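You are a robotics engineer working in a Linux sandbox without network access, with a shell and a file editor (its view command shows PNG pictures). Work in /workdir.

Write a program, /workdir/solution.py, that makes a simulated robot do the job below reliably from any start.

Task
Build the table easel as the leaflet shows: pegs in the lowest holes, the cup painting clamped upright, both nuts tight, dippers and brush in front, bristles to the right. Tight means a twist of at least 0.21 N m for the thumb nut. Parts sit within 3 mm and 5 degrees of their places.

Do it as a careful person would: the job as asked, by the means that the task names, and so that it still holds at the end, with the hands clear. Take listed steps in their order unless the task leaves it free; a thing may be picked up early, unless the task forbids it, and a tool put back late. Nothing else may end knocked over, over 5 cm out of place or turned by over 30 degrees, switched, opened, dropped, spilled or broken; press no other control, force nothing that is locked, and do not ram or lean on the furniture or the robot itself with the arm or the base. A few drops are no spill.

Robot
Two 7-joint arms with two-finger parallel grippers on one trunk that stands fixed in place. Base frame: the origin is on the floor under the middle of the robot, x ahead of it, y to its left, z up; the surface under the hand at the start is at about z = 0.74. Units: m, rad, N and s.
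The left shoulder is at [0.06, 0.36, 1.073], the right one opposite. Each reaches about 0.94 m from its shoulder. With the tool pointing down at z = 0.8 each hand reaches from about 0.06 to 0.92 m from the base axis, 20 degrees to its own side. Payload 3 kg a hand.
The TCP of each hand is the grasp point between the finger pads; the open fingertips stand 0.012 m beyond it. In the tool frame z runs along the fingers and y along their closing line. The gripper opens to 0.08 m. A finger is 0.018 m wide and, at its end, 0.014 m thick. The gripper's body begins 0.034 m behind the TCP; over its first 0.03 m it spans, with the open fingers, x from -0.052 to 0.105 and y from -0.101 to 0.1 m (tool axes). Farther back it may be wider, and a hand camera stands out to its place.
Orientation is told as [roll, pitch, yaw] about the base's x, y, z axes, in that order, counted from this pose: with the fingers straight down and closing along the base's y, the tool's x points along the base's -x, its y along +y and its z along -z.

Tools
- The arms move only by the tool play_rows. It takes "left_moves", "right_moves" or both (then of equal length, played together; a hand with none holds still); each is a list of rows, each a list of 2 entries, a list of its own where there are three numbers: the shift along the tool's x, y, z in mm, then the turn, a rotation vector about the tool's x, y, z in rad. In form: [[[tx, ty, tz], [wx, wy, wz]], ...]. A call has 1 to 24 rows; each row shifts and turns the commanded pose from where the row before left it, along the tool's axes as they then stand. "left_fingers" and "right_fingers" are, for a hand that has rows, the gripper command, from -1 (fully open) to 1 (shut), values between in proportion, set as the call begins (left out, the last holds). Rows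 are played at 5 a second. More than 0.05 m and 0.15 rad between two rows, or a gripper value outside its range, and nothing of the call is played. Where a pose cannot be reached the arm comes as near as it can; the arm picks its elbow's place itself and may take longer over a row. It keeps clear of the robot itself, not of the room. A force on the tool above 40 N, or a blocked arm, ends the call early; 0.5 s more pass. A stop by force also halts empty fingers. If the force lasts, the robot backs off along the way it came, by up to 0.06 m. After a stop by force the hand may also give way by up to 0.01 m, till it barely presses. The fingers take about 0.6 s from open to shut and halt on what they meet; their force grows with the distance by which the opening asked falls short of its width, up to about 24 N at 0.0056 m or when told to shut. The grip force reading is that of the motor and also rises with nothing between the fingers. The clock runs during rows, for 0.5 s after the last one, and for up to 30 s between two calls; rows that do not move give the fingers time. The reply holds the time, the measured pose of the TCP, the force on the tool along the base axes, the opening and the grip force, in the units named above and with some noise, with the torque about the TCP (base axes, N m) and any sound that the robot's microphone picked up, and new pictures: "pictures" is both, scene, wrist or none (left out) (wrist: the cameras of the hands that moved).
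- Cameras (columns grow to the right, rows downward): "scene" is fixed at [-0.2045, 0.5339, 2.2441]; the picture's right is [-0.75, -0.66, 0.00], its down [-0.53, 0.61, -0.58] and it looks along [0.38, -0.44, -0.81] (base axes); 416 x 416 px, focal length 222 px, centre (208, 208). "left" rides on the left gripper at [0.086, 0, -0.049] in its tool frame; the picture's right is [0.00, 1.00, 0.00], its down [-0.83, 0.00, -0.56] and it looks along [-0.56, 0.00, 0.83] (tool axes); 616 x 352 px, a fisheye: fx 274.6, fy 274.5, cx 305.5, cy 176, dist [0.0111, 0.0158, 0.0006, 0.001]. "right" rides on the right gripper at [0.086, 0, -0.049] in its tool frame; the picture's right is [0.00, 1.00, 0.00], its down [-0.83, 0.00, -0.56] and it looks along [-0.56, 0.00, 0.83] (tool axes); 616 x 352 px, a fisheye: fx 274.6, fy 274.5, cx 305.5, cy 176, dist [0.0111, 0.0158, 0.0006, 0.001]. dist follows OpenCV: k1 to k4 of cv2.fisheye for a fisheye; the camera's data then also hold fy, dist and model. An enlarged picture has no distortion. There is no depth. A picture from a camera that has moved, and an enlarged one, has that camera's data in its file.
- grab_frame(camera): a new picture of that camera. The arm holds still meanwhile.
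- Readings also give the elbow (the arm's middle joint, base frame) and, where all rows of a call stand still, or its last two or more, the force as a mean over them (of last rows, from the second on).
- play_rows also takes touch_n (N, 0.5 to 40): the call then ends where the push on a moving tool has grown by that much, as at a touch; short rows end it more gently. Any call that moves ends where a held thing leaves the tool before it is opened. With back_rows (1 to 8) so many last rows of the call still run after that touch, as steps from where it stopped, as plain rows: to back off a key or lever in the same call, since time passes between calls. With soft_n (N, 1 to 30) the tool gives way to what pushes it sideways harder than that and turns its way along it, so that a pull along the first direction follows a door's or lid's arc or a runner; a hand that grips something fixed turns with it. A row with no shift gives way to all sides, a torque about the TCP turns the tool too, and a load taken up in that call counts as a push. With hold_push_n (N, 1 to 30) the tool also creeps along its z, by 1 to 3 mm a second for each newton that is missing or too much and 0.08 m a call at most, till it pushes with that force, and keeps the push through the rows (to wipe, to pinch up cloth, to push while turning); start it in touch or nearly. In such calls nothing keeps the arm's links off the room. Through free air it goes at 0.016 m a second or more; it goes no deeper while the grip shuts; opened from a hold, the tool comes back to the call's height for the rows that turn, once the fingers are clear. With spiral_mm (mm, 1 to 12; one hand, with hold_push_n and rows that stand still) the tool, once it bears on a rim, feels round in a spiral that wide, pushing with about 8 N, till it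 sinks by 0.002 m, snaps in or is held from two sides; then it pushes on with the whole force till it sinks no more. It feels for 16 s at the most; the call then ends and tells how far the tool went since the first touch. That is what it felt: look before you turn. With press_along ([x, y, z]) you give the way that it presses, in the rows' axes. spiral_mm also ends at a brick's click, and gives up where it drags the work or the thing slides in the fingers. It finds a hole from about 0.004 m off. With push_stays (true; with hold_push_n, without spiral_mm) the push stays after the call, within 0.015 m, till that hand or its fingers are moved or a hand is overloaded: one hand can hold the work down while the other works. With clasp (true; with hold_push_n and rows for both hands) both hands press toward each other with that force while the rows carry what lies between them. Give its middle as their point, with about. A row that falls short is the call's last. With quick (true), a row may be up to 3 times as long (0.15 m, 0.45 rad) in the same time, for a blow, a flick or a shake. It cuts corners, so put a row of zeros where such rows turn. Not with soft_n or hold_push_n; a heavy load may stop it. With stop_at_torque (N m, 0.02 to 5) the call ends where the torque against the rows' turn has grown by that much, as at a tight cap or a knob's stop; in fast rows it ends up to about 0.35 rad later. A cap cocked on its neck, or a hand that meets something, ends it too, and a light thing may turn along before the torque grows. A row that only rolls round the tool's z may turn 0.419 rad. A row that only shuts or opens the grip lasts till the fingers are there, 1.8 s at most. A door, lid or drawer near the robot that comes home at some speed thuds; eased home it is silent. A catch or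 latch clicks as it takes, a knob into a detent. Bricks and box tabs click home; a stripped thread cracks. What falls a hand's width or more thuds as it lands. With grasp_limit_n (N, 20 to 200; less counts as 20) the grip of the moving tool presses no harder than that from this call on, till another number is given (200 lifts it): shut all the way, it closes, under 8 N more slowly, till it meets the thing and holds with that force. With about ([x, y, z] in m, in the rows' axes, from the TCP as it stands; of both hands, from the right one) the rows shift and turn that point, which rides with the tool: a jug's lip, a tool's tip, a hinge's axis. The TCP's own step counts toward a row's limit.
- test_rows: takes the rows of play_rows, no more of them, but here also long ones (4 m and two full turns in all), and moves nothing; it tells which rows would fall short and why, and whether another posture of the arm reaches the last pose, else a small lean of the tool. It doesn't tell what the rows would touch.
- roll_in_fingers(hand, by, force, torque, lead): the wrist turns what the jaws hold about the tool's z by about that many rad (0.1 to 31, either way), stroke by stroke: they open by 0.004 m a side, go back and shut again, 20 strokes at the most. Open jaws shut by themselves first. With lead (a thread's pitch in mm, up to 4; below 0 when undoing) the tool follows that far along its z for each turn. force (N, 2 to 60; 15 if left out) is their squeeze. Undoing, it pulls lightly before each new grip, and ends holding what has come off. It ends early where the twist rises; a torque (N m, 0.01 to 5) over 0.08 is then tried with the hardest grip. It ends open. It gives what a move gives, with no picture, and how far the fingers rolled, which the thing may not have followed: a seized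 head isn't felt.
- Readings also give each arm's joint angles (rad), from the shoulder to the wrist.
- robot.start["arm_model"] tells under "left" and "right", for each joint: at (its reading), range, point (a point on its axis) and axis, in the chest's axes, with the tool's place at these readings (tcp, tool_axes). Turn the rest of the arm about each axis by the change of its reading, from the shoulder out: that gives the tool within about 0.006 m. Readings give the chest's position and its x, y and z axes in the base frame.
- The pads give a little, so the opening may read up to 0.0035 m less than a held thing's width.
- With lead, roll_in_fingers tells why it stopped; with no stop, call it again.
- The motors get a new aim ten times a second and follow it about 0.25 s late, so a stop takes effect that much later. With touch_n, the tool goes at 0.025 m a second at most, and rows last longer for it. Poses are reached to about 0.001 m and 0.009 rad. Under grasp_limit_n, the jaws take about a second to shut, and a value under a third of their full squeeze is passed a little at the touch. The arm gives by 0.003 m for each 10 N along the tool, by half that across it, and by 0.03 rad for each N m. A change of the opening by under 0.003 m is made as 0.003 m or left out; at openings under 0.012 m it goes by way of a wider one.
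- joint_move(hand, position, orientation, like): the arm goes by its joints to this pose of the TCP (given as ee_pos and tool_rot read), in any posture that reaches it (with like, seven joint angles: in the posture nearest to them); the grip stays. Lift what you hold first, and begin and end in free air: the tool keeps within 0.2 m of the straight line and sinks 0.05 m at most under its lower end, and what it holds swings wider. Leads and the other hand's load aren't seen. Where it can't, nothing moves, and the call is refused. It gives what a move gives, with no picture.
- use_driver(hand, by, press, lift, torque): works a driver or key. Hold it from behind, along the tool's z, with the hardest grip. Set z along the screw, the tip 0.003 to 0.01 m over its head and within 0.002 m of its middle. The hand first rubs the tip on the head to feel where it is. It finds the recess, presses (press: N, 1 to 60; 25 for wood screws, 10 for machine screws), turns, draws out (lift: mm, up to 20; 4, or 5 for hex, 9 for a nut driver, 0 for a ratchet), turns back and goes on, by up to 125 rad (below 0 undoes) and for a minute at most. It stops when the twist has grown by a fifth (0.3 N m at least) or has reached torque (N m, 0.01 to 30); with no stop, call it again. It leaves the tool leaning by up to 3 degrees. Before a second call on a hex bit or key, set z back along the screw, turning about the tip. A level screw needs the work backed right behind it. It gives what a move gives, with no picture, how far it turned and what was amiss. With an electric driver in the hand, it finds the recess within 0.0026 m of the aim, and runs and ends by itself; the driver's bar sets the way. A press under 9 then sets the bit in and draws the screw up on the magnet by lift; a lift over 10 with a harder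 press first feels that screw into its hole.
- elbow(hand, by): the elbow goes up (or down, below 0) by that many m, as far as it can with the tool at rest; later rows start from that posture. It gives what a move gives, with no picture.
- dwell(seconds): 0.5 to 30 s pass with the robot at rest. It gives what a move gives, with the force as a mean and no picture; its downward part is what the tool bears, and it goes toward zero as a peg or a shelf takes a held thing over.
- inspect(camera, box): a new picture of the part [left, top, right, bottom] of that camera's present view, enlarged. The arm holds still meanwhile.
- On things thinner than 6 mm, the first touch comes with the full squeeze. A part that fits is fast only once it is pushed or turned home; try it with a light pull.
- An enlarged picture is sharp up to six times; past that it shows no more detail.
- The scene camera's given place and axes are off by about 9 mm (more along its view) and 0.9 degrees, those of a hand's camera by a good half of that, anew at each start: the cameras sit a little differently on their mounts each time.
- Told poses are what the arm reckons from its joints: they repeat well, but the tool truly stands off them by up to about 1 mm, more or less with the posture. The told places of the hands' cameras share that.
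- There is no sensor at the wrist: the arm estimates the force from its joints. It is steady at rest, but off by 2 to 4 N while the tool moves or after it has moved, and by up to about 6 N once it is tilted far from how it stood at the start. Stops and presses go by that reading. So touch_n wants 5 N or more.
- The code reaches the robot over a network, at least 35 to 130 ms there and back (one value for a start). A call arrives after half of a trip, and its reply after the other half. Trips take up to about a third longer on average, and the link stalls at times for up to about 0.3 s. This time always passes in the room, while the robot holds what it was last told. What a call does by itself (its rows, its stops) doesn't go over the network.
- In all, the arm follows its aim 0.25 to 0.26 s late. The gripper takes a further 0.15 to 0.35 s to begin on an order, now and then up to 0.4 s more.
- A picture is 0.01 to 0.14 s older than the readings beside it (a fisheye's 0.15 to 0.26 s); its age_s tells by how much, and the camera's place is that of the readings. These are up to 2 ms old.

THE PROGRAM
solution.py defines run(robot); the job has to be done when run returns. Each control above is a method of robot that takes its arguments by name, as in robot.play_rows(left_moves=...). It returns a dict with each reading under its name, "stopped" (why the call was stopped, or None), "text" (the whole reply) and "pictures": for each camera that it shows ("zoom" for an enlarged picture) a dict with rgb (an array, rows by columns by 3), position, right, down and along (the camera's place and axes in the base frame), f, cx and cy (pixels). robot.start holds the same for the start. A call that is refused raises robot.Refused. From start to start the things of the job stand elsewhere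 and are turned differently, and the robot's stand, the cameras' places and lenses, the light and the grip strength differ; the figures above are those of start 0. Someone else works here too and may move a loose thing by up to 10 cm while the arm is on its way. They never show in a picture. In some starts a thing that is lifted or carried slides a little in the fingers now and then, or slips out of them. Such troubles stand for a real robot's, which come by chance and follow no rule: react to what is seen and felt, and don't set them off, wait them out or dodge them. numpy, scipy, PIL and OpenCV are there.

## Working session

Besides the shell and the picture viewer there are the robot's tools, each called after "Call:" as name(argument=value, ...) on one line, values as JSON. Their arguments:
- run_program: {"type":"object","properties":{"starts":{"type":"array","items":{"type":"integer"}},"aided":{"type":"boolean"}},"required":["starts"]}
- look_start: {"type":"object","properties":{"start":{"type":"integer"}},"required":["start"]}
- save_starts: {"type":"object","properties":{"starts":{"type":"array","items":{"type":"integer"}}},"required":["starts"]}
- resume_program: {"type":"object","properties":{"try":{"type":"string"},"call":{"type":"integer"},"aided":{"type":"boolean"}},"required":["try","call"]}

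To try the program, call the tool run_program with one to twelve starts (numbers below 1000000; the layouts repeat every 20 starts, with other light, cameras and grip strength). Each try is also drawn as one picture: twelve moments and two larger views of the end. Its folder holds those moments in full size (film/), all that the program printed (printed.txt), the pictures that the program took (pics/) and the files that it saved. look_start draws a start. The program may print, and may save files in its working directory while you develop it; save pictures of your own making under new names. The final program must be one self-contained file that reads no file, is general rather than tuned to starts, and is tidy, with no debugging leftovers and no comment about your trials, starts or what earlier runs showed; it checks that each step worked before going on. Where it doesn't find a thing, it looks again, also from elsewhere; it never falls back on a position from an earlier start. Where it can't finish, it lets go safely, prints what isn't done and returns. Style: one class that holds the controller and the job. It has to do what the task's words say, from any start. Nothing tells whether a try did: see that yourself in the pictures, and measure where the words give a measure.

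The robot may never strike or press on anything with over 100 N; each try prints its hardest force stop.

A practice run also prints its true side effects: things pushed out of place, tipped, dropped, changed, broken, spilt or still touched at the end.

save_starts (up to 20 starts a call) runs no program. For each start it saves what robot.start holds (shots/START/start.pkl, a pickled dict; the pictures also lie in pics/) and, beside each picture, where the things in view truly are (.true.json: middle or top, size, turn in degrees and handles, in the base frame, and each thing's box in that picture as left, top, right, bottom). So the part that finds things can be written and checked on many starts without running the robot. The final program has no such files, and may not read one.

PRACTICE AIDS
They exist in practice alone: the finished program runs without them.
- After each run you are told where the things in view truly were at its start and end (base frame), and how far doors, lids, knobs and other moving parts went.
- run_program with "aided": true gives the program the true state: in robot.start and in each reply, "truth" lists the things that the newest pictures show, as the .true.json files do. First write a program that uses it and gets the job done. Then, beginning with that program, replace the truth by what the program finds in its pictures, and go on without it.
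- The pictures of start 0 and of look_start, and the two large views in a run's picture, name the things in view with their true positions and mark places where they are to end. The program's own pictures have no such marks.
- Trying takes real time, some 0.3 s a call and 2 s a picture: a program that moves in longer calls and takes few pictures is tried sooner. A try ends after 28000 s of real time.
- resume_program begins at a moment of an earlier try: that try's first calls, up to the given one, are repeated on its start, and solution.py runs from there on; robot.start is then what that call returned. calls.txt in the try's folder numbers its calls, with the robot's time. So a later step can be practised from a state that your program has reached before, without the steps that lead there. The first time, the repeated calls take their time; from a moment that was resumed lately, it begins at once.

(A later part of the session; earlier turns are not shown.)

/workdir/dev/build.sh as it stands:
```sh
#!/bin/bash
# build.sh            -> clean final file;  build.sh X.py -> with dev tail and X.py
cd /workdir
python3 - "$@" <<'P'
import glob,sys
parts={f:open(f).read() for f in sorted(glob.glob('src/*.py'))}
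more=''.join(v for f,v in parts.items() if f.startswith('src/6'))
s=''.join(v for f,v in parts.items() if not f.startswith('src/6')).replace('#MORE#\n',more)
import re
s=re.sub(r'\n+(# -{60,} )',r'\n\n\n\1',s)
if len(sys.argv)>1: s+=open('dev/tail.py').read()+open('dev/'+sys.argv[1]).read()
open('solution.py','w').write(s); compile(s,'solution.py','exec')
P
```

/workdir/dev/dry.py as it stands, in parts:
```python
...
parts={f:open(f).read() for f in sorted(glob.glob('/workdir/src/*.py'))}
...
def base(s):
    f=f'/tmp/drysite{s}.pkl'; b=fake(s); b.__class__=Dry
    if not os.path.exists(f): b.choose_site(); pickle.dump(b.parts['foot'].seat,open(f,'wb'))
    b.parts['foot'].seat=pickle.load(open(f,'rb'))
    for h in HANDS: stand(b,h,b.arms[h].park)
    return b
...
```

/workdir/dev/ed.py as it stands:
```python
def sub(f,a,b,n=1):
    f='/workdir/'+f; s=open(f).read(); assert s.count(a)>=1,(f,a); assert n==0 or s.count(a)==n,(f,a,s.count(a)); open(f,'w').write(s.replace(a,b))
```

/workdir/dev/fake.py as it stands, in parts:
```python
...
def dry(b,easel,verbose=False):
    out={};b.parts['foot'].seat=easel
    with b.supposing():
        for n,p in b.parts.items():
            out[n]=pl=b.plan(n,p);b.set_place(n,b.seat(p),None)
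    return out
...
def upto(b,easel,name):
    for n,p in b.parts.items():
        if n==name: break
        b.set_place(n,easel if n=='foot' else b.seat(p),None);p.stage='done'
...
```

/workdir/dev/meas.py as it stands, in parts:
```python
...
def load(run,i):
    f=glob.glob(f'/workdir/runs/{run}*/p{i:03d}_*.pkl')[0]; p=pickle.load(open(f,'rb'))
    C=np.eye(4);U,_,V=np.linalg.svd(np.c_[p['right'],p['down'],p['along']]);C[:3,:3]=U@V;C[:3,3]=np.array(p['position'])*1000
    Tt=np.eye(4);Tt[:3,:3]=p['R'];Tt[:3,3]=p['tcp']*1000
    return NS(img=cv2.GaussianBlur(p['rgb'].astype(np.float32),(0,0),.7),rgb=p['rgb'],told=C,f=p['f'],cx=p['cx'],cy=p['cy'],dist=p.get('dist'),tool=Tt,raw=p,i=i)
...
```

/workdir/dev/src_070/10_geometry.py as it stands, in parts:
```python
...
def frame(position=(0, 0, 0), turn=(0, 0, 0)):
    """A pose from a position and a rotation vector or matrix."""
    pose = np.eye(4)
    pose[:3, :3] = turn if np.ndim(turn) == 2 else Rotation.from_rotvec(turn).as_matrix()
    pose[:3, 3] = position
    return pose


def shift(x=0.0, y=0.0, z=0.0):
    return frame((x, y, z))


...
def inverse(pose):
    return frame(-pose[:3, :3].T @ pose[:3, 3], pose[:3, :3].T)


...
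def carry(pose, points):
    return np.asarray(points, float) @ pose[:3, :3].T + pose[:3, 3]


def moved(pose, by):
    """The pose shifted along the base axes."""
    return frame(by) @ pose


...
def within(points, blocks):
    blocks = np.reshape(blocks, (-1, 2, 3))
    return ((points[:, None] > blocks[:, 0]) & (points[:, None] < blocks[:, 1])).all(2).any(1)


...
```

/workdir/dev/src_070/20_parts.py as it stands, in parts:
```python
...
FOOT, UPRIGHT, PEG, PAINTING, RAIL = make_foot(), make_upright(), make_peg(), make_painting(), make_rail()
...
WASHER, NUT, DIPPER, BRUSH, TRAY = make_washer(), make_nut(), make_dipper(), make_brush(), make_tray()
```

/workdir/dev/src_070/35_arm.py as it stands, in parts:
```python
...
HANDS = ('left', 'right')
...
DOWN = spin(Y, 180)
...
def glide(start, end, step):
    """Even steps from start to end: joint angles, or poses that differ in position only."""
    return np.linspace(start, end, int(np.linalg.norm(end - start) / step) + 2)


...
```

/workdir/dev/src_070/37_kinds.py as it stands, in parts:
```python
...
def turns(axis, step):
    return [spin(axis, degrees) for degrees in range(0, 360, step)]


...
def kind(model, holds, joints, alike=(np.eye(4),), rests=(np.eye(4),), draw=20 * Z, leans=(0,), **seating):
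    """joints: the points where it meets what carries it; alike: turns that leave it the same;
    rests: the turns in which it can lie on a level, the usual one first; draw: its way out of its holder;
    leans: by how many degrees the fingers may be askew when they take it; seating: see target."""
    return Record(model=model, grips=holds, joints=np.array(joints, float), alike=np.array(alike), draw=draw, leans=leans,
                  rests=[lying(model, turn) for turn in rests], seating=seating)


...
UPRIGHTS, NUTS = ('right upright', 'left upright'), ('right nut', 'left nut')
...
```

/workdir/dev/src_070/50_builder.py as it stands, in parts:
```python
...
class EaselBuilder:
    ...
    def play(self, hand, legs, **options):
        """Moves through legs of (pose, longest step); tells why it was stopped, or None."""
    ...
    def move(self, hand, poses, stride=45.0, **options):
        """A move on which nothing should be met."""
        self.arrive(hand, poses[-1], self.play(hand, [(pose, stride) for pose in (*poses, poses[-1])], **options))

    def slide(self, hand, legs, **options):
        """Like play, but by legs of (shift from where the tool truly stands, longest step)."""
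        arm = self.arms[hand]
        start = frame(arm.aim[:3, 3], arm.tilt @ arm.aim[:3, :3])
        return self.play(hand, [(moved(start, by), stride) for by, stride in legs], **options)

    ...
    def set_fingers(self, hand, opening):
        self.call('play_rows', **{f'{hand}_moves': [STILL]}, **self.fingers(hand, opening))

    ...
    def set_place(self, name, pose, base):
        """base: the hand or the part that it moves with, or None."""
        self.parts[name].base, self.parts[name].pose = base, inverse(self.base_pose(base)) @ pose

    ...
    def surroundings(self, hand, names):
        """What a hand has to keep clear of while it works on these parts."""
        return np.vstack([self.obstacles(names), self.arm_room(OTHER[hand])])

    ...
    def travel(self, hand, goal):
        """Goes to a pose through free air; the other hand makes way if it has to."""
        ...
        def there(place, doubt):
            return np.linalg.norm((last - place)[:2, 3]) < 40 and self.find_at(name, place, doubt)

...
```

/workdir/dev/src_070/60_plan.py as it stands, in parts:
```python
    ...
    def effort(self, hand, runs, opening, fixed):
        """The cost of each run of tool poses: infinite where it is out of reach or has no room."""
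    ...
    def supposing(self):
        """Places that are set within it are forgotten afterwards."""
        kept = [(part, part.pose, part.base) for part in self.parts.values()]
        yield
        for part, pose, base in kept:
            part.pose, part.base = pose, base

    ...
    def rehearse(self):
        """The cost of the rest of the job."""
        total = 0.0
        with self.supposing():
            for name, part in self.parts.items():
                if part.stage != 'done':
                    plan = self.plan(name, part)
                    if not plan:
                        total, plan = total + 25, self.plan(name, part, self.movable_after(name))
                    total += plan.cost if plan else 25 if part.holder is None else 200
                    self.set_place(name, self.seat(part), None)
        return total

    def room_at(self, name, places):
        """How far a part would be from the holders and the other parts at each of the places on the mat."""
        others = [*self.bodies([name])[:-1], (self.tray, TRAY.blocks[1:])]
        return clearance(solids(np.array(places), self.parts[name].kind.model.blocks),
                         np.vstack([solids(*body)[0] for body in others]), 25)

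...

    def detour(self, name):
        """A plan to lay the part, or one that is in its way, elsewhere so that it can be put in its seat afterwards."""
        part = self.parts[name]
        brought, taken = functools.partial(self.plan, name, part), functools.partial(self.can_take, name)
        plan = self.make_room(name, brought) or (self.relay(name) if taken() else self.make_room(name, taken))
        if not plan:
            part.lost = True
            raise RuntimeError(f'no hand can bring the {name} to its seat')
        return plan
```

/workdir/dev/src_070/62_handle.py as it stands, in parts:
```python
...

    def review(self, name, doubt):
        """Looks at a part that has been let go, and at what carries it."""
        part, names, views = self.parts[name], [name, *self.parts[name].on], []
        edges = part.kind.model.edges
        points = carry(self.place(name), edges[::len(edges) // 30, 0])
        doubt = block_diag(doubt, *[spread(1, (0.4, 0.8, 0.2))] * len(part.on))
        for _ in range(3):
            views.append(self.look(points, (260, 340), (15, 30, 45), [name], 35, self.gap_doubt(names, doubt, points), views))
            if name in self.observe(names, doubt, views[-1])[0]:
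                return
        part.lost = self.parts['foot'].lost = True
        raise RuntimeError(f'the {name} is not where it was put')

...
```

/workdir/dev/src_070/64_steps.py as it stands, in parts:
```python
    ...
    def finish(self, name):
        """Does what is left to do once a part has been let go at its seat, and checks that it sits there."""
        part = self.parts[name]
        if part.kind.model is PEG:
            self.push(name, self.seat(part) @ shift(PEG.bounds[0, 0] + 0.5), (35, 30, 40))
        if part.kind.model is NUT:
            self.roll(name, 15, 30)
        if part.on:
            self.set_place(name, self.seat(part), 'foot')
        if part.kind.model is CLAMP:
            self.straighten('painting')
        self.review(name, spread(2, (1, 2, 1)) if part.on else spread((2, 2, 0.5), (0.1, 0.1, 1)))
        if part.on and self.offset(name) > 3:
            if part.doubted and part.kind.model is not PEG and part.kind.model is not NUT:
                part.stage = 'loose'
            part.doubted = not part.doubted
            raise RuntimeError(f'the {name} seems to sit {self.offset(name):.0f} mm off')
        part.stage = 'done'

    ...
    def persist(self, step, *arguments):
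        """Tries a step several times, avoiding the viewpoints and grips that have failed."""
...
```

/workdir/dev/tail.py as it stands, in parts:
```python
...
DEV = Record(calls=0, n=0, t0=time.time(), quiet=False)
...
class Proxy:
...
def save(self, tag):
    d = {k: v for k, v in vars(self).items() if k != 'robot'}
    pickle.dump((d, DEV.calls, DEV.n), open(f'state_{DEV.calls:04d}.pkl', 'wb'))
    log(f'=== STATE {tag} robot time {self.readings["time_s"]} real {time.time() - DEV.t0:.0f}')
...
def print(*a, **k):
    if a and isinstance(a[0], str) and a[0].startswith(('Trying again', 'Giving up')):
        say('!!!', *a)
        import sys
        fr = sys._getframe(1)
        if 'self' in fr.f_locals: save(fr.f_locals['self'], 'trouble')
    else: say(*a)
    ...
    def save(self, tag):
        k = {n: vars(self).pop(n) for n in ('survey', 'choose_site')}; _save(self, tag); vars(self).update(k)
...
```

```bash
cd /workdir; cat src/37_kinds.py | sed -n 1,135p; grep -n -A14 "^LEDGE\|^CLAMP\|^RAIL" src/20_parts.py | head -70
```

```text
# ---------------------------------------------------------------- how each part is handled

def grips(points, width, yaws, pitches, depth=0.0, gaps=(6,), cost=0.0, rolls=(0,), sink=0.0):
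    """Tool poses in a part's axes; of each list the first is liked best. depth: how far beyond the TCP the point lies;
    gaps: the play of each open finger; sink: how much deeper to go so that the fingertips surely touch the ground."""
    return [Record(pose=shift(*point) @ spin(Z, yaw) @ spin(X, roll) @ spin(Y, -pitch) @ DOWN @ shift(z=-depth),
                   width=width, opening=width + 2 * gap, depth=depth, sink=sink,
                   cost=cost + abs(pitch - pitches[0]) / 10 + abs(roll - rolls[0]) / 10 + gaps[0] - gap
                   + np.linalg.norm(np.subtract(point, points[0])) / 20)
            for point, yaw, pitch, roll, gap in itertools.product(points, yaws, pitches, rolls, gaps)]


def bar_grips(width, heights):
    return [grip for height in heights for grip in
            grips([(0, y, height) for y in (0, 15, -15, 28, -28)], width, (90, -90), (0, 10, -10, 20, -20),
                  gaps=(6, 3), cost=height - heights[0])]


def turns(axis, step):
    return [spin(axis, degrees) for degrees in range(0, 360, step)]


def pair(x, y, z):
    return [(x, y, z), (x, -y, z)]


def lying(model, turn):
    """The pose in which a part, so turned, lies on a level with its middle over the origin."""
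    points = carry(turn, np.vstack([corners(block) for block in model.blocks]))
    return shift(*-(points.min(0) + points.max(0))[:2] / 2, -points[:, 2].min()) @ turn


def kind(model, holds, joints, alike=(np.eye(4),), rests=(np.eye(4),), draw=20 * Z, leans=(0,), **seating):
    """joints: the points where it meets what carries it; alike: turns that leave it the same;
    rests: the turns in which it can lie on a level, the usual one first; draw: its way out of its holder;
    leans: by how many degrees the fingers may be askew when they take it; seating: see target."""
    return Record(model=model, grips=holds, joints=np.array(joints, float), alike=np.array(alike), draw=draw, leans=leans,
                  rests=[lying(model, turn) for turn in rests], seating=seating)


def rest_of(sort, place):
    return max(sort.rests, key=lambda rest: rest[2, :3] @ place[2, :3])


def likes_of(sort, rest):
    """In how many headings a part that lies so looks the same."""
    return np.isclose((rest @ sort.alike @ inverse(rest))[:, 2, 2], 1).sum()


# Grips that cost 15 suit a part that has fallen or is hemmed in;
# those that cost 30 only serve to lay it down more handily.
ACROSS, ALONG = (90, -90, 70, -70, 110, -110), (110, 70, 150, 20, 198)

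KINDS = {
    'foot': kind(FOOT, grips([(-30, 0, 21)], 47, (0, 180), (0, 10, -10, 20, -20), gaps=(7,))
                 + grips([(19.5, 40, 17), (19.5, -40, 17)], 63, (90, -90), (0, 10, -10, 20, -20), cost=3),
                 pair(35, 100, 31), press=12, slack=15),
    'upright': kind(UPRIGHT, grips([(0, 0, 200)], 24, (0,), (45, 40, 50, 35, 55), gaps=(8,))
                    + grips([(0, 0, 185)], 24, (0,), (50, 45, 55, 60), depth=11, gaps=(7, 3), cost=15)
                    + grips([(0, 0, 185)], 16, (90,), (50, 45, 55, 40, 60), depth=7, gaps=(7, 3), cost=15)
                    + grips([(0, 0, z) for z in ALONG], 24, (0,), ACROSS, depth=7.5, gaps=(7, 3), cost=30)
                    + grips([(0, 0, z) for z in ALONG], 16, (90,), ACROSS, depth=7.5, gaps=(7, 3), cost=30),
                    pair(-8, 12, 0) + pair(8, 12, 0), turns(Z, 180), [spin(X, 90) @ spin(Z, 90), spin(X, 90)],
                    draw=36 * Z, press=26, slack=12),
    'peg': kind(PEG, grips([(-20, 0, 0), (-18, 0, 0)], 14, (0,), (23, 21, 25), depth=6)
                + grips([(-18, 0, 0), (-20, 0, 0)], 14, (0,), (23, 21, 25), depth=9.3, gaps=(6, 3), cost=15)
                + grips([(-9, 0, 0), (-15, 0, 0)], 14, (0, 180), (0, 20, -20), depth=9.3, gaps=(6, 3), cost=30)
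                + grips([(1, 0, 0)], 38, (90, -90), (0, 20, -20), depth=9.3, gaps=(5, 3), cost=30),
                pair(18, 3, 0), turns(X, 5), draw=-23 * X, short=shift(5) @ spin(Y, -3) @ shift(-14.5), press=0),
    'ledge': kind(LEDGE, bar_grips(54, (16, 25.5)), pair(11, 100, 0), slack=6),
    'painting': kind(PAINTING, grips([(0, y, 111) for y in (0, 15, -15, 30, -30)], 4, (90, -90),
                                     (0, 10, -10, 20, -20), depth=2, gaps=(12,)),
                     pair(0, 88, 0), rests=[spin(Y, 90)], draw=32 * Z, leans=range(-20, 21, 4),
                     short=spin(Y, -1), slack=6),
    'clamp': kind(CLAMP, bar_grips(49, (15, 25)), pair(8.5, 100, 0), slack=8),
    'rail': kind(RAIL, bar_grips(24, (14.5, 18))
                 + grips([(0, y, 16) for y in (45, 62, 80)], 24, (90, -90), (0, 15, -15, 30, -30), gaps=(6, 3), cost=15),
                 pair(0, 100, 0), turns(Z, 180), slack=6),
    'washer': kind(WASHER, grips([(0, 0, 1.5)], 22, (0,), (10, 0, 20, 30), depth=8)
                   + grips([(0, 0, 1.5)], 22, (0,), (0,), depth=11.1, gaps=(6, 3), cost=15, sink=1.5)
                   + grips([(5, 0, 2.8)], 22, (0,), (15,), depth=12.2, gaps=(6, 3), cost=20, sink=1.5),
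                   [(0, 0, 0)], turns(Z, 15), short=shift(z=6), press=0, slack=5),
    'nut': kind(NUT, grips([(0, 0, 11)], 28, (0,), (0,), depth=5)
                + grips([(0, 0, 11)], 28, (0,), (15, 20, 25, 30, 33, 45), depth=7, gaps=(6, 3), cost=2)
                + grips([(0, 0, 11)], 28, (0,), (-25, -35, -45, *ACROSS), depth=7, gaps=(6, 3), cost=30)
                + grips([(0, 0, 9)], 28, (0,), (180, 160, -145, -140), depth=12, gaps=(6, 3), cost=30),
                [(0, 0, 0)], turns(Z, 15), [spin(X, tip) for tip in (0, 180, 45, 90)], short=shift(z=6)),
    'dipper': kind(DIPPER, grips([(0, 0, 25)], 36, (0,), (20, 15, 25, 30, 38, 45), depth=5, gaps=(5, 3))
                   + grips([(0, 0, 15)], 36, (0,), (*ACROSS, 180, -142, 128, -52), depth=9, gaps=(5, 3), cost=30)
                   + grips([(0, 0, 15)], 30, (0, 180), (0,), depth=5, gaps=(5, 3), cost=30, rolls=(90, -90)),
                   pair(-13, 13, 0) + pair(13, 13, 0), turns(Z, 15), turns(X, 90)[:3], slack=5),
    'brush': kind(BRUSH, grips([(0, y, 0) for y in (-5, 10, -20)], 9, (90, -90), (0,), depth=7, gaps=(5,),
                               rolls=(0, 24, -24, 27, -27))
                  + grips([(0, y, 0) for y in (-5, 10, -20)], 9, (90, -90), (0,), depth=8.3, cost=15, sink=1),
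                  [(0, 72, 0), (0, -45, 0), (0, -110, 0)]),
}


def target(on, seat, entry, short=np.eye(4), press=7.0, slack=3.0):
    """on: the parts that are to carry a thing; seat: its place on them; short: where it is let go, counted from there;
    entry: from that to where it first meets them; press: the force that seats it; slack: how far short it may stop."""
    return Record(on=on, seat=seat, entry=entry, short=short, press=press, slack=slack)


def step(name, on, seat, entry, holder=None, loose=None):
    """holder: the part's place in a holder of the tray; loose: roughly where on the tray to search for it."""
    sort = KINDS[name.split()[-1]]
    return Record(name=name, kind=sort, holder=holder, loose=loose, **vars(target(on, shift(*seat), entry, **sort.seating)))


UPRIGHTS, NUTS = ('right upright', 'left upright'), ('right nut', 'left nut')
LEAFLET = [
    step('foot', (), (0, 0, 0), 10 * Z, loose=(-150, 280)),
    step('right upright', ('foot',), (35, -100, 4), 26 * Z, holder=shift(-10, 560, 4)),
    step('left upright', ('foot',), (35, 100, 4), 26 * Z, holder=shift(-10, 660, 4)),
    step('right peg', ('right upright',), (-8, 0, 45), -10.5 * X, holder=shift(-84, 100, 16) @ spin(Y, -3)),
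    step('left peg', ('left upright',), (-8, 0, 45), -10.5 * X, holder=shift(-84, 40, 16) @ spin(Y, -3)),
    step('ledge', UPRIGHTS, (-11, 0, 52), 191 * Z, loose=(-220, 590)),
    step('painting', ('ledge',), (-6, 0, 4), 18 * Z, holder=shift(0, 0, 0)),
    step('clamp', UPRIGHTS, (-8.5, 0, 178), 65 * Z, loose=(-150, 590)),
    step('rail', UPRIGHTS, (0, 0, 215), 28 * Z, loose=(-100, 590)),
    step('right washer', ('right upright',), (0, 0, 227), 10 * Z, holder=shift(-85, -30, 10)),
    step('left washer', ('left upright',), (0, 0, 227), 10 * Z, holder=shift(-85, -90, 10)),
    step('right nut', ('right upright',), (0, 0, 230), 7 * Z, loose=(-170, 70)),
    step('left nut', ('left upright',), (0, 0, 230), 7 * Z, loose=(-170, 70)),
    step('right dipper', ('foot',), (-30, -40, 6), 12 * Z, loose=(-170, -60)),
    step('left dipper', ('foot',), (-30, 40, 6), 12 * Z, loose=(-170, -60)),
    step('brush', ('foot',), (-67, 0, 38), 5 * Z, holder=shift(-250, 10, 16.5)),
]
GROUNDS = [box(-278, 28, -123, 723, 0, 0), box(-290, 48, -255, -145, -12, -12), box(-290, 48, 745, 855, -12, -12)]
ROOM_BLOCKS = np.array([box(-420, 600, -700, 1300, -60, -11), box(60, 600, 100, 1000, -11, 130),
                        box(100, 600, 350, 1000, 0, 330), box(-1000, 600, 900, 1000, -60, 900)])
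82:LEDGE = make_bar(54, 22, 11, box(-10.5, -1.5, -92.5, 92.5, 4, 22))
83:CLAMP = make_bar(49, 18, 8.5, box(-20, 0, -122, 122, 0, 6))
84-WASHER, NUT, DIPPER, BRUSH, TRAY = make_washer(), make_nut(), make_dipper(), make_brush(), make_tray()
```

```bash
cd /workdir; cat > /tmp/sheet.py <<'E'
import sys,glob,json,numpy as np
from PIL import Image,ImageDraw
run,a,b=sys.argv[1],int(sys.argv[2]),int(sys.argv[3])
calls=[l.split() for l in open(f'runs/{run}/calls.txt') if l.split()[-1] in('inspect','grab_frame')]
pics=sorted(p for p in glob.glob(f'runs/{run}/pics/*.png') if '/000_' not in p)
print(len(calls),len(pics))
sel=[(c,p) for c,p in zip(calls,pics) if a<=int(c[0])<=b]
W=300; sheet=Image.new('RGB',(W*5,W*((len(sel)+4)//5)))
for i,(c,p) in enumerate(sel):
    im=Image.open(p).convert('RGB'); im.thumbnail((W,W)); sheet.paste(im,(i%5*W,i//5*W))
    j=json.load(open(p[:-3]+'json')); pos=j.get('position') or j.get('pos')
    t=f"{c[0]} {c[1]}s {p[-12:-9]} {np.round(np.array(pos)*1000).astype(int)}"; print(t,np.round(j['along'],2))
    ImageDraw.Draw(sheet).text((i%5*W+3,i//5*W+3),t,fill=(255,255,0))
sheet.save(sys.argv[4])
E
python3 /tmp/sheet.py 070_start276 354 440 /tmp/s276.png; python3 /tmp/sheet.py 070_start288 175 222 /tmp/s288.png;  sed -n 188,221p runs/070_start288/calls.txt | tr '\n' ';'
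```

```text
222 222
354 680.0s 398 [ 682 -209 1053] [ 0.07  0.7  -0.72]
356 682.6s 400 [ 473  104 1088] [ 0.68 -0.68 -0.26]
359 688.2s 403 [ 751  110 1066] [-0.25 -0.93 -0.26]
367 699.8s 411 [ 646 -292 1170] [ 0.19  0.68 -0.71]
369 702.5s 414 [ 652 -474  859] [ 0.7  -0.05 -0.72]
379 722.6s 424 [ 636   23 1054] [ 0.54  0.45 -0.71]
381 726.2s 426 [ 707  366 1289] [ 0.   -0.71 -0.71]
384 732.3s 429 [ 489  302 1089] [ 0.68 -0.68 -0.26]
392 744.5s 438 [ 662  -94 1170] [ 0.18  0.69 -0.7 ]
395 750.4s 441 [ 714  267 1171] [-0.   -0.71 -0.71]
397 752.3s 443 [ 656  300 1118] [ 0.22 -0.83 -0.5 ]
399 754.8s 445 [ 584  214 1170] [ 0.5  -0.5  -0.71]
401 757.2s 447 [ 720  187 1079] [-0.07 -0.69 -0.72]
408 769.3s 454 [ 619  118 1053] [ 0.66 -0.25 -0.71]
410 772.0s 456 [ 554 -181 1088] [ 0.48  0.84 -0.26]
413 776.7s 459 [ 791 -212 1088] [-0.25  0.93 -0.26]
415 778.0s 461 [ 790 -212 1089] [-0.25  0.93 -0.26]
418 783.5s 465 [ 465 -160 1206] [ 0.61  0.61 -0.5 ]
433 805.9s 480 [ 618  120 1049] [ 0.69 -0.25 -0.68]
436 811.5s 483 [ 790 -211 1088] [-0.25  0.93 -0.25]
438 814.3s 485 [ 630 -213 1088] [ 0.25  0.93 -0.26]
440 817.0s 487 [ 790 -212 1089] [-0.25  0.93 -0.26]
50 50
175 323.9s 207 [513  58 815] [ 0.73  0.42 -0.54]
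177 326.0s 209 [ 540  304 1146] [ 0.25 -0.43 -0.87]
179 329.2s 211 [788 277 920] [-0.62 -0.61 -0.5 ]
181 330.7s 213 [756 331 862] [-0.49 -0.83 -0.26]
195 356.7s 228 [550 292 984] [ 0.35 -0.62 -0.7 ]
197 358.7s 231 [652 399 871] [ 0.   -0.56 -0.83]
205 368.9s 239 [ 652  438 1119] [ 0.   -0.26 -0.97]
207 377.2s 241 [ 538  401 1096] [ 0.37 -0.21 -0.9 ]
209 385.9s 244 [ 608  252 1119] [ 0.18  0.18 -0.97]
212 398.4s 247 [ 760  372 1120] [-0.22 -0.13 -0.97]
214 405.2s 249 [ 761  370 1119] [-0.22 -0.13 -0.97]
216 413.7s 252 [ 676  482 1096] [ 0.   -0.42 -0.91]
218 422.7s 254 [ 537  402 1096] [ 0.37 -0.22 -0.9 ]
188 341.7 s play_rows;189 343.3 s play_rows;190 345.0 s play_rows;191 348.6 s play_rows;192 350.9 s play_rows;193 354.0 s joint_move;194 356.6 s joint_move;195 356.7 s inspect;196 358.7 s joint_move;197 358.7 s inspect;198 360.0 s play_rows;199 361.7 s play_rows;200 363.2 s play_rows;201 364.7 s play_rows;202 366.0 s play_rows;203 367.7 s joint_move;204 368.9 s play_rows;205 368.9 s inspect;206 377.1 s joint_move;207 377.2 s inspect;208 385.9 s joint_move;209 385.9 s inspect;210 395.6 s joint_move;211 398.4 s joint_move;212 398.4 s inspect;213 405.2 s joint_move;214 405.2 s inspect;215 413.7 s joint_move;216 413.7 s inspect;217 422.6 s joint_move;218 422.7 s inspect;219 431.6 s joint_move;220 432.5 s joint_move;221 433.9 s play_rows;
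```

View /tmp/s276.png

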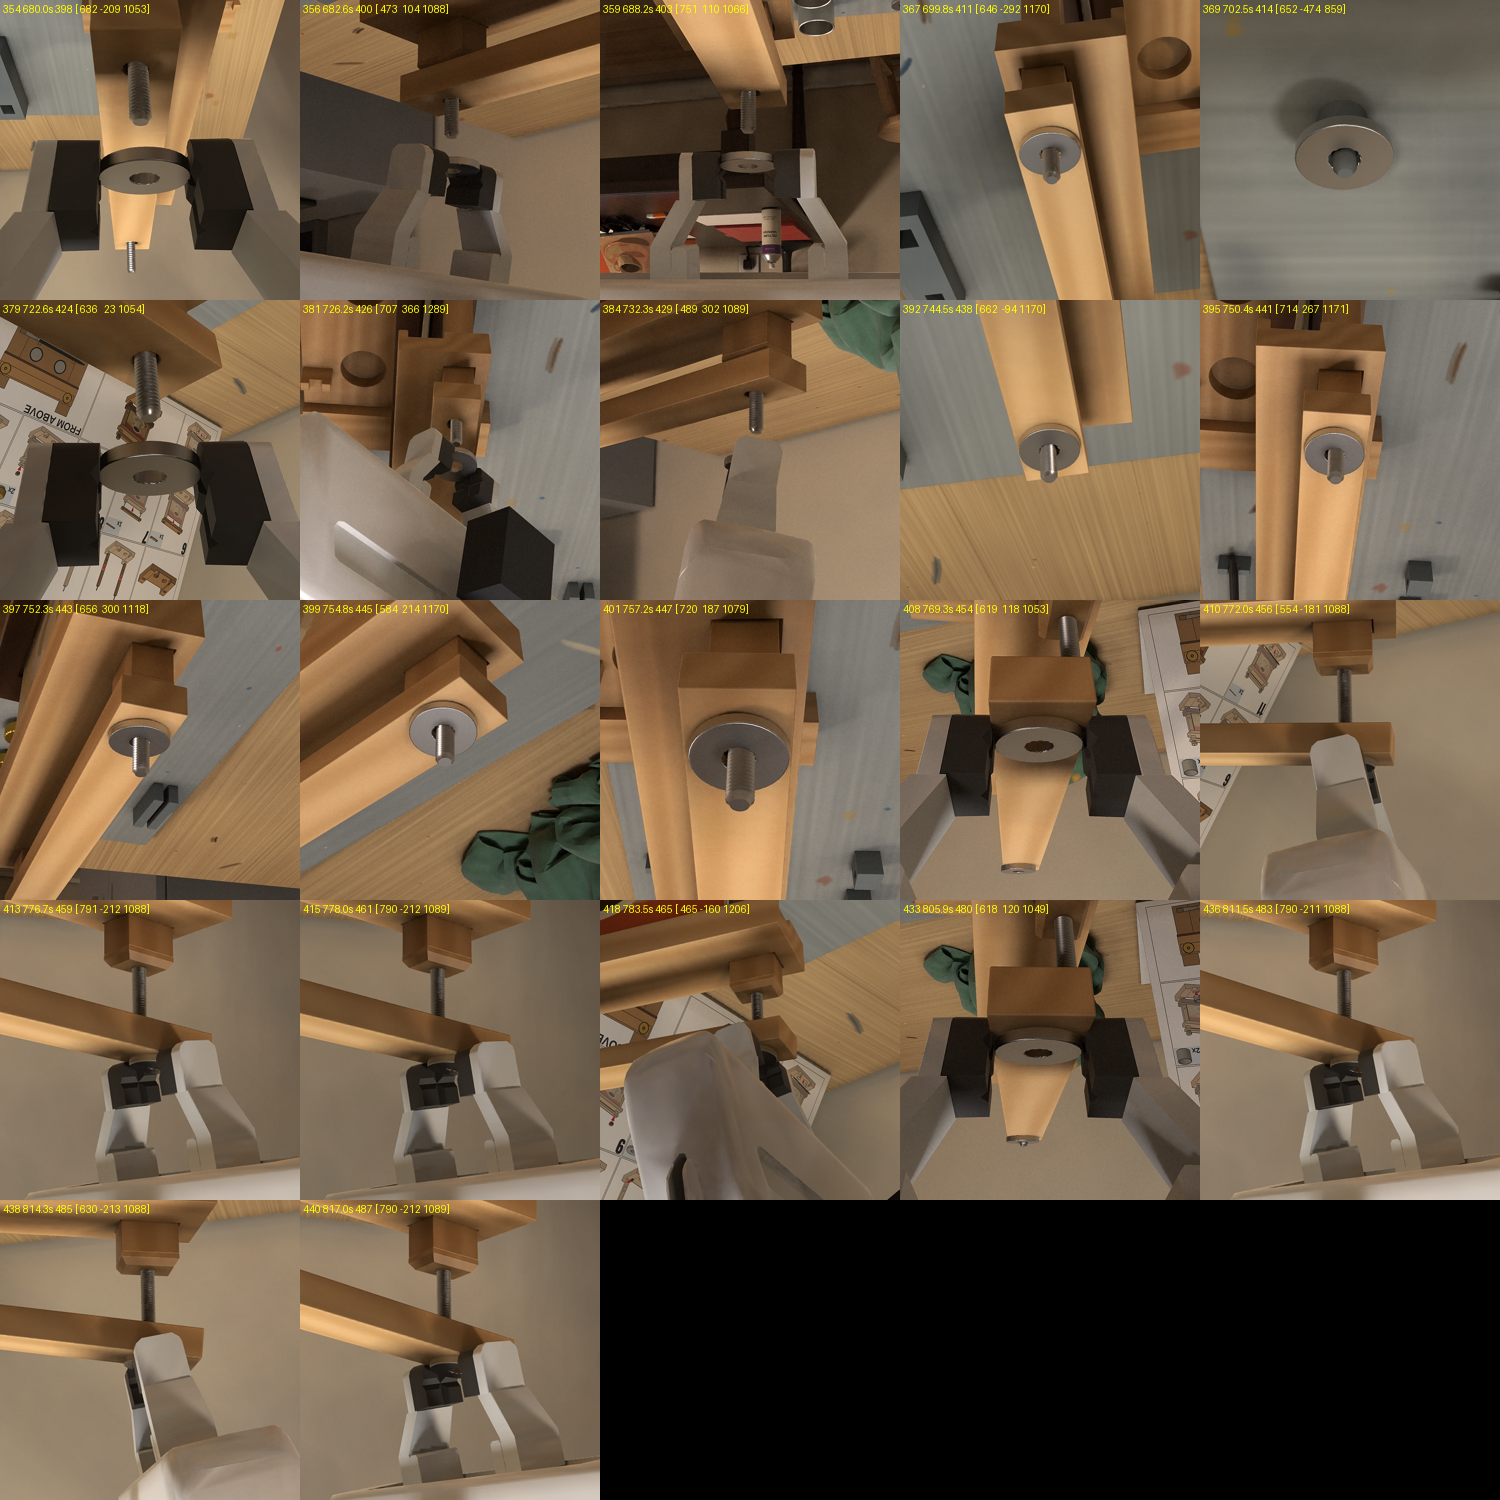

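View /tmp/s288.png

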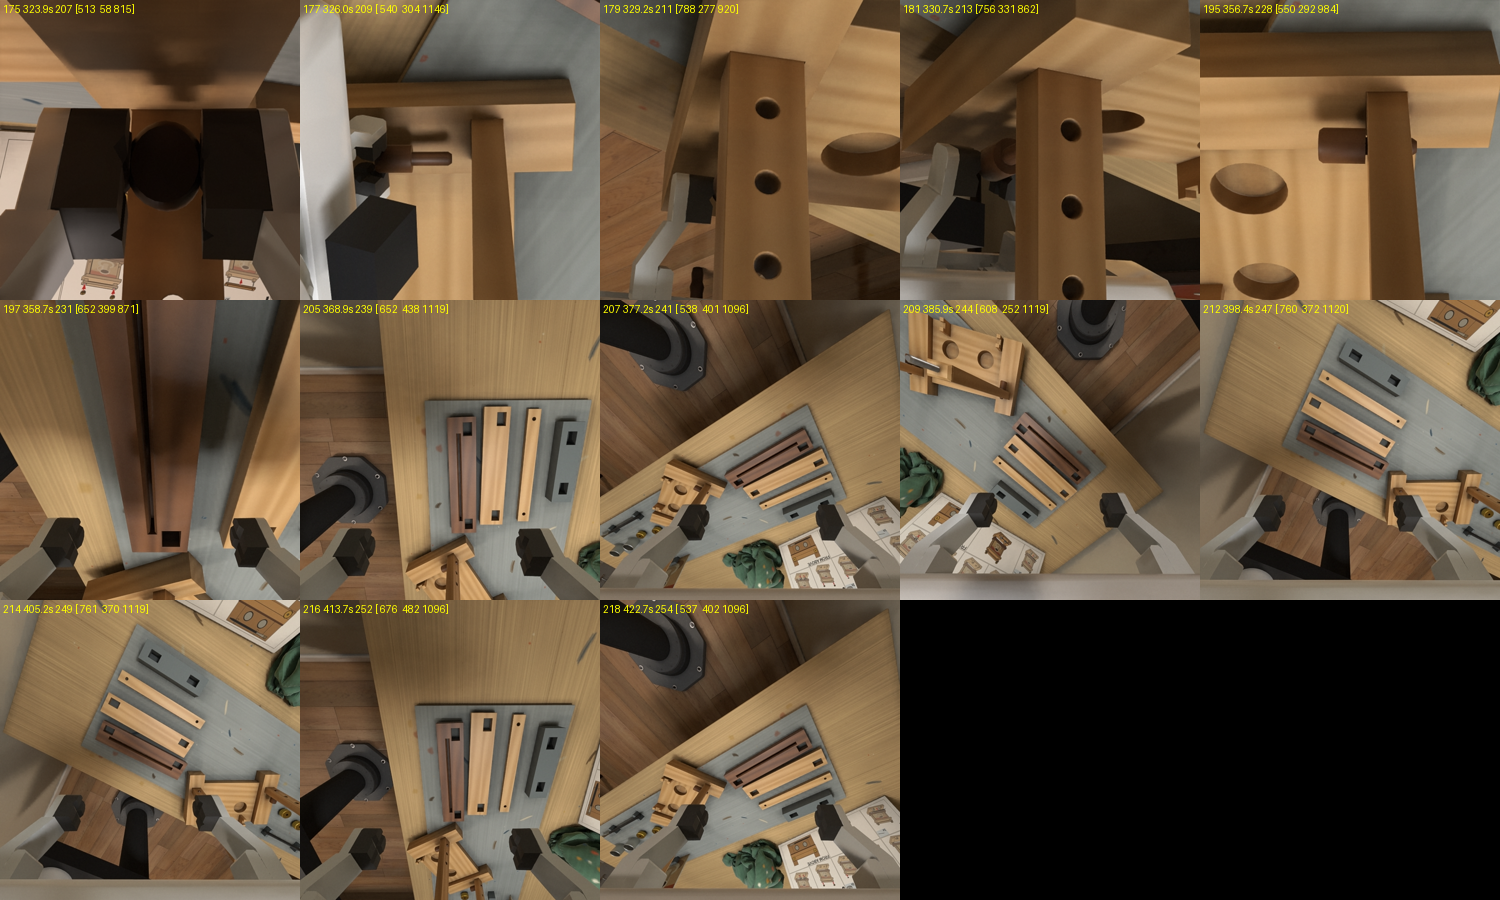

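```bash
cd /workdir; grep -n "TRIES\|^HOVER" src/*.py; grep -n -A4 "^def within" src/*.py; grep -n -A12 "^def make_tray" src/20_parts.py
python3 - <<'E'
exec(open('/workdir/dev/ed.py').read())
sub('src/64_steps.py',"""            if part.doubted and part.kind.model is not PEG and part.kind.model is not NUT:""","""            if part.doubted and not name.endswith(('peg', 'washer', 'nut')):""")
sub('src/64_steps.py','''and checks that it sits there."""''','''and checks that it sits there.
        What still seems off is taken again, except the small parts: the fingers would grip what carries them, too."""''')
sub('src/60_plan.py','''        if not plan:
            part.lost = True
            raise RuntimeError(f'no hand can bring the {name} to its seat')
''','''        if not plan:
            part.lost = True
            if name in BARS:
                self.drag(name)
            raise RuntimeError(f'no hand could bring the {name} to its seat from where it lay')
''')
sub('src/60_plan.py','''    def detour(self, name):''','''    def way_clear(self, name):
        """The best short, free shift over the mat after which a part can be brought to its seat, or None."""
        place, shifts = self.place(name), []
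        for x, y in itertools.product(range(-40, 41, 10), (0, 20, -20)):
            spot = place @ shift(x, y)
            room = self.room_at(name, glide(place, spot, 5))
            on_mat = within(carry(inverse(self.tray) @ spot, np.array([(8, 0, -2), (-8, 0, -2)])), TRAY.blocks[0]).all()
            with self.supposing():
                self.set_place(name, spot, None)
                plan = on_mat and room.min() > min(room[0], 3) - 1 and self.plan(name, self.parts[name])
            if plan:
                shifts.append((plan.cost + np.hypot(x, y) / 20, (spot - place)[:3, 3]))
        return min(shifts, key=lambda item: item[0])[1] if shifts else None

    def detour(self, name):''')
sub('src/62_handle.py','''    def review(self, name, doubt):''','''    def drag(self, name):
        """Draws a bar that is hemmed in clear of its neighbours, with the tips of the shut fingers pressed on its top."""
        sort, by = self.parts[name].kind, self.way_clear(name)
        if by is None:
            return
        top = self.place(name) @ shift(sort.joints[0, 0], 0, sort.model.bounds[1, 2] + 12)
        tools = np.array([top @ turn @ DOWN for turn in turns(Z, 90)])
        runs = np.stack([tools, moved(tools, by), moved(tools, 45 * Z)], 1)
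        costs = {hand: self.effort(hand, runs, 0, self.surroundings(hand, [name])) for hand in HANDS}
        hand = min(HANDS, key=lambda hand: costs[hand].min())
        if costs[hand].min() < np.inf:
            tool, _, above = runs[np.argmin(costs[hand])]
            self.travel(hand, above)
            self.set_fingers(hand, 0)
            if self.play(hand, [(moved(tool, 8 * Z), 5), (moved(tool, -6 * Z), 1)], touch_n=6):
                self.slide(hand, [(-3 * Z, 1), (by - 3 * Z, 2)])
            self.move(hand, [moved(self.tool(hand), 45 * Z)], 10)

    def review(self, name, doubt):''')
sub('src/37_kinds.py',"UPRIGHTS, NUTS = ('right upright', 'left upright'), ('right nut', 'left nut')","UPRIGHTS, BARS, NUTS = ('right upright', 'left upright'), ('ledge', 'clamp', 'rail'), ('right nut', 'left nut')")
E
cat > /tmp/t13.py <<'E'
__name__='x'
exec(open('/workdir/dev/dry.py').read())
class D2(Dry):
    def call(self,control,**a):
        r=super().call(control,**a)
        if 'touch_n' in a and getattr(self,'dragging',0): return {'stopped':'touch'}
        return r
    def drag(self,name):
        t=time.time(); by=self.way_clear(name); print('drag',name,by,round(time.time()-t,1)); self.dragging=1; super().drag(name); self.dragging=0
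        print({h:self.tool(h)[:3,3].round() for h in HANDS}, self.place(name)[:3,3].round())
        if by is not None: self.set_place(name,moved(self.place(name),by),None)
for s,name,d in ((8,'ledge',(25,-18)),(3,'ledge',None),(10,'ledge',None),(8,'clamp',(28,0))):
    b=base(s); b.__class__=D2; upto(b,b.parts['foot'].seat,name)
    if d is None:
        c=b.place('clamp'); l=b.place('ledge'); u=c[:3,0]*np.sign(c[0,0]); new=frame(c[:3,3]-57*u,c[:3,:3]*1); b.set_place(name,new,None)
    else: b.set_place(name,moved(b.place(name),(*d,0)),None)
    print(s,name,'room',b.room_at(name,[b.place(name)]))
    try: b.persist(b.install,name); print('ok',b.takes)
    except RuntimeError as e: print('FAIL',e)
E
timeout 280 python3 /tmp/t13.py
```

```text
src/50_builder.py:6:HOVER = 55.0
src/50_builder.py:8:TRIES = 8
src/64_steps.py:103:        for tries_left in reversed(range(TRIES)):
src/10_geometry.py:102:def within(points, blocks):
src/10_geometry.py-103-    blocks = np.reshape(blocks, (-1, 2, 3))
src/10_geometry.py-104-    return ((points[:, None] > blocks[:, 0]) & (points[:, None] < blocks[:, 1])).all(2).any(1)
src/10_geometry.py-105-
src/10_geometry.py-106-
72:def make_tray():
73-    """The mat and the holders on it; the origin lies on the mat under the painting."""
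74-    mat = box(-285, 35, -130, 730, -12, 0)
75-    holders = [box(-14, 14, -35, 35, 0, 21.5), box(-30, 10, 530, 690, 0, 28),
76-               *(box(-85, -63, y - 12, y + 12, 0, 24) for y in (40, 100)),
77-               *(box(-265, -235, y - 4, y + 4, 0, 17) for y in (100, -30))]
78-    return shape([mat, *holders], [block_edges([mat], step=8), block_edges(holders)])
79-
80-
81-FOOT, UPRIGHT, PEG, PAINTING, RAIL = make_foot(), make_upright(), make_peg(), make_painting(), make_rail()
82-LEDGE = make_bar(54, 22, 11, box(-10.5, -1.5, -92.5, 92.5, 4, 22))
83-CLAMP = make_bar(49, 18, 8.5, box(-20, 0, -122, 122, 0, 6))
84-WASHER, NUT, DIPPER, BRUSH, TRAY = make_washer(), make_nut(), make_dipper(), make_brush(), make_tray()
8 ledge room [11.5]
drag ledge [-20.  20.   0.] 4.7
{'left': array([667., 342., 822.]), 'right': array([ 410., -403., 1123.])} [676. 322. 752.]
Trying again: no hand could bring the ledge to its seat from where it lay.
ok ('ledge:l7',)
3 ledge room [5.5]
drag ledge [-19.92   1.74   0.  ] 5.5
{'left': array([657., 339., 822.]), 'right': array([ 410., -403., 1123.])} [688. 336. 752.]
Trying again: no hand could bring the ledge to its seat from where it lay.
ok ('ledge:l8',)
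10 ledge room [5.5]
drag ledge [-19.95   1.4    0.  ] 6.2
{'left': array([684., 333., 822.]), 'right': array([ 410., -403., 1123.])} [693. 332. 752.]
Trying again: no hand could bring the ledge to its seat from where it lay.
ok ('ledge:l7',)
8 clamp room [6.5]
ok ('clamp:l18',)
```

```bash
cd /workdir; dev/build.sh; cp solution.py dev/sol_071.py; rm -rf dev/src_071; cp -r src dev/src_071; diff dev/sol_070.py solution.py; grep -c "open(\|pickle\|truth\|DEV\b" solution.py
```

```text
690c690
< UPRIGHTS, NUTS = ('right upright', 'left upright'), ('right nut', 'left nut')
---
> UPRIGHTS, BARS, NUTS = ('right upright', 'left upright'), ('ledge', 'clamp', 'rail'), ('right nut', 'left nut')
1447a1448,1461
>     def way_clear(self, name):
>         """The best short, free shift over the mat after which a part can be brought to its seat, or None."""
>         place, shifts = self.place(name), []
>         for x, y in itertools.product(range(-40, 41, 10), (0, 20, -20)):
>             spot = place @ shift(x, y)
>             room = self.room_at(name, glide(place, spot, 5))
>             on_mat = within(carry(inverse(self.tray) @ spot, np.array([(8, 0, -2), (-8, 0, -2)])), TRAY.blocks[0]).all()
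>             with self.supposing():
>                 self.set_place(name, spot, None)
>                 plan = on_mat and room.min() > min(room[0], 3) - 1 and self.plan(name, self.parts[name])
>             if plan:
>                 shifts.append((plan.cost + np.hypot(x, y) / 20, (spot - place)[:3, 3]))
>         return min(shifts, key=lambda item: item[0])[1] if shifts else None
> 
1455c1469,1471
<             raise RuntimeError(f'no hand can bring the {name} to its seat')
---
>             if name in BARS:
>                 self.drag(name)
>             raise RuntimeError(f'no hand could bring the {name} to its seat from where it lay')
1634a1651,1668
>     def drag(self, name):
>         """Draws a bar that is hemmed in clear of its neighbours, with the tips of the shut fingers pressed on its top."""
>         sort, by = self.parts[name].kind, self.way_clear(name)
>         if by is None:
>             return
>         top = self.place(name) @ shift(sort.joints[0, 0], 0, sort.model.bounds[1, 2] + 12)
>         tools = np.array([top @ turn @ DOWN for turn in turns(Z, 90)])
>         runs = np.stack([tools, moved(tools, by), moved(tools, 45 * Z)], 1)
>         costs = {hand: self.effort(hand, runs, 0, self.surroundings(hand, [name])) for hand in HANDS}
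>         hand = min(HANDS, key=lambda hand: costs[hand].min())
>         if costs[hand].min() < np.inf:
>             tool, _, above = runs[np.argmin(costs[hand])]
>             self.travel(hand, above)
>             self.set_fingers(hand, 0)
>             if self.play(hand, [(moved(tool, 8 * Z), 5), (moved(tool, -6 * Z), 1)], touch_n=6):
>                 self.slide(hand, [(-3 * Z, 1), (by - 3 * Z, 2)])
>             self.move(hand, [moved(self.tool(hand), 45 * Z)], 10)
> 
1697c1731,1732
<         """Does what is left to do once a part has been let go at its seat, and checks that it sits there."""
---
>         """Does what is left to do once a part has been let go at its seat, and checks that it sits there.
>         What still seems off is taken again, except the small parts: the fingers would grip what carries them, too."""
1709c1744
<             if part.doubted and part.kind.model is not PEG and part.kind.model is not NUT:
---
>             if part.doubted and not name.endswith(('peg', 'washer', 'nut')):
0
```

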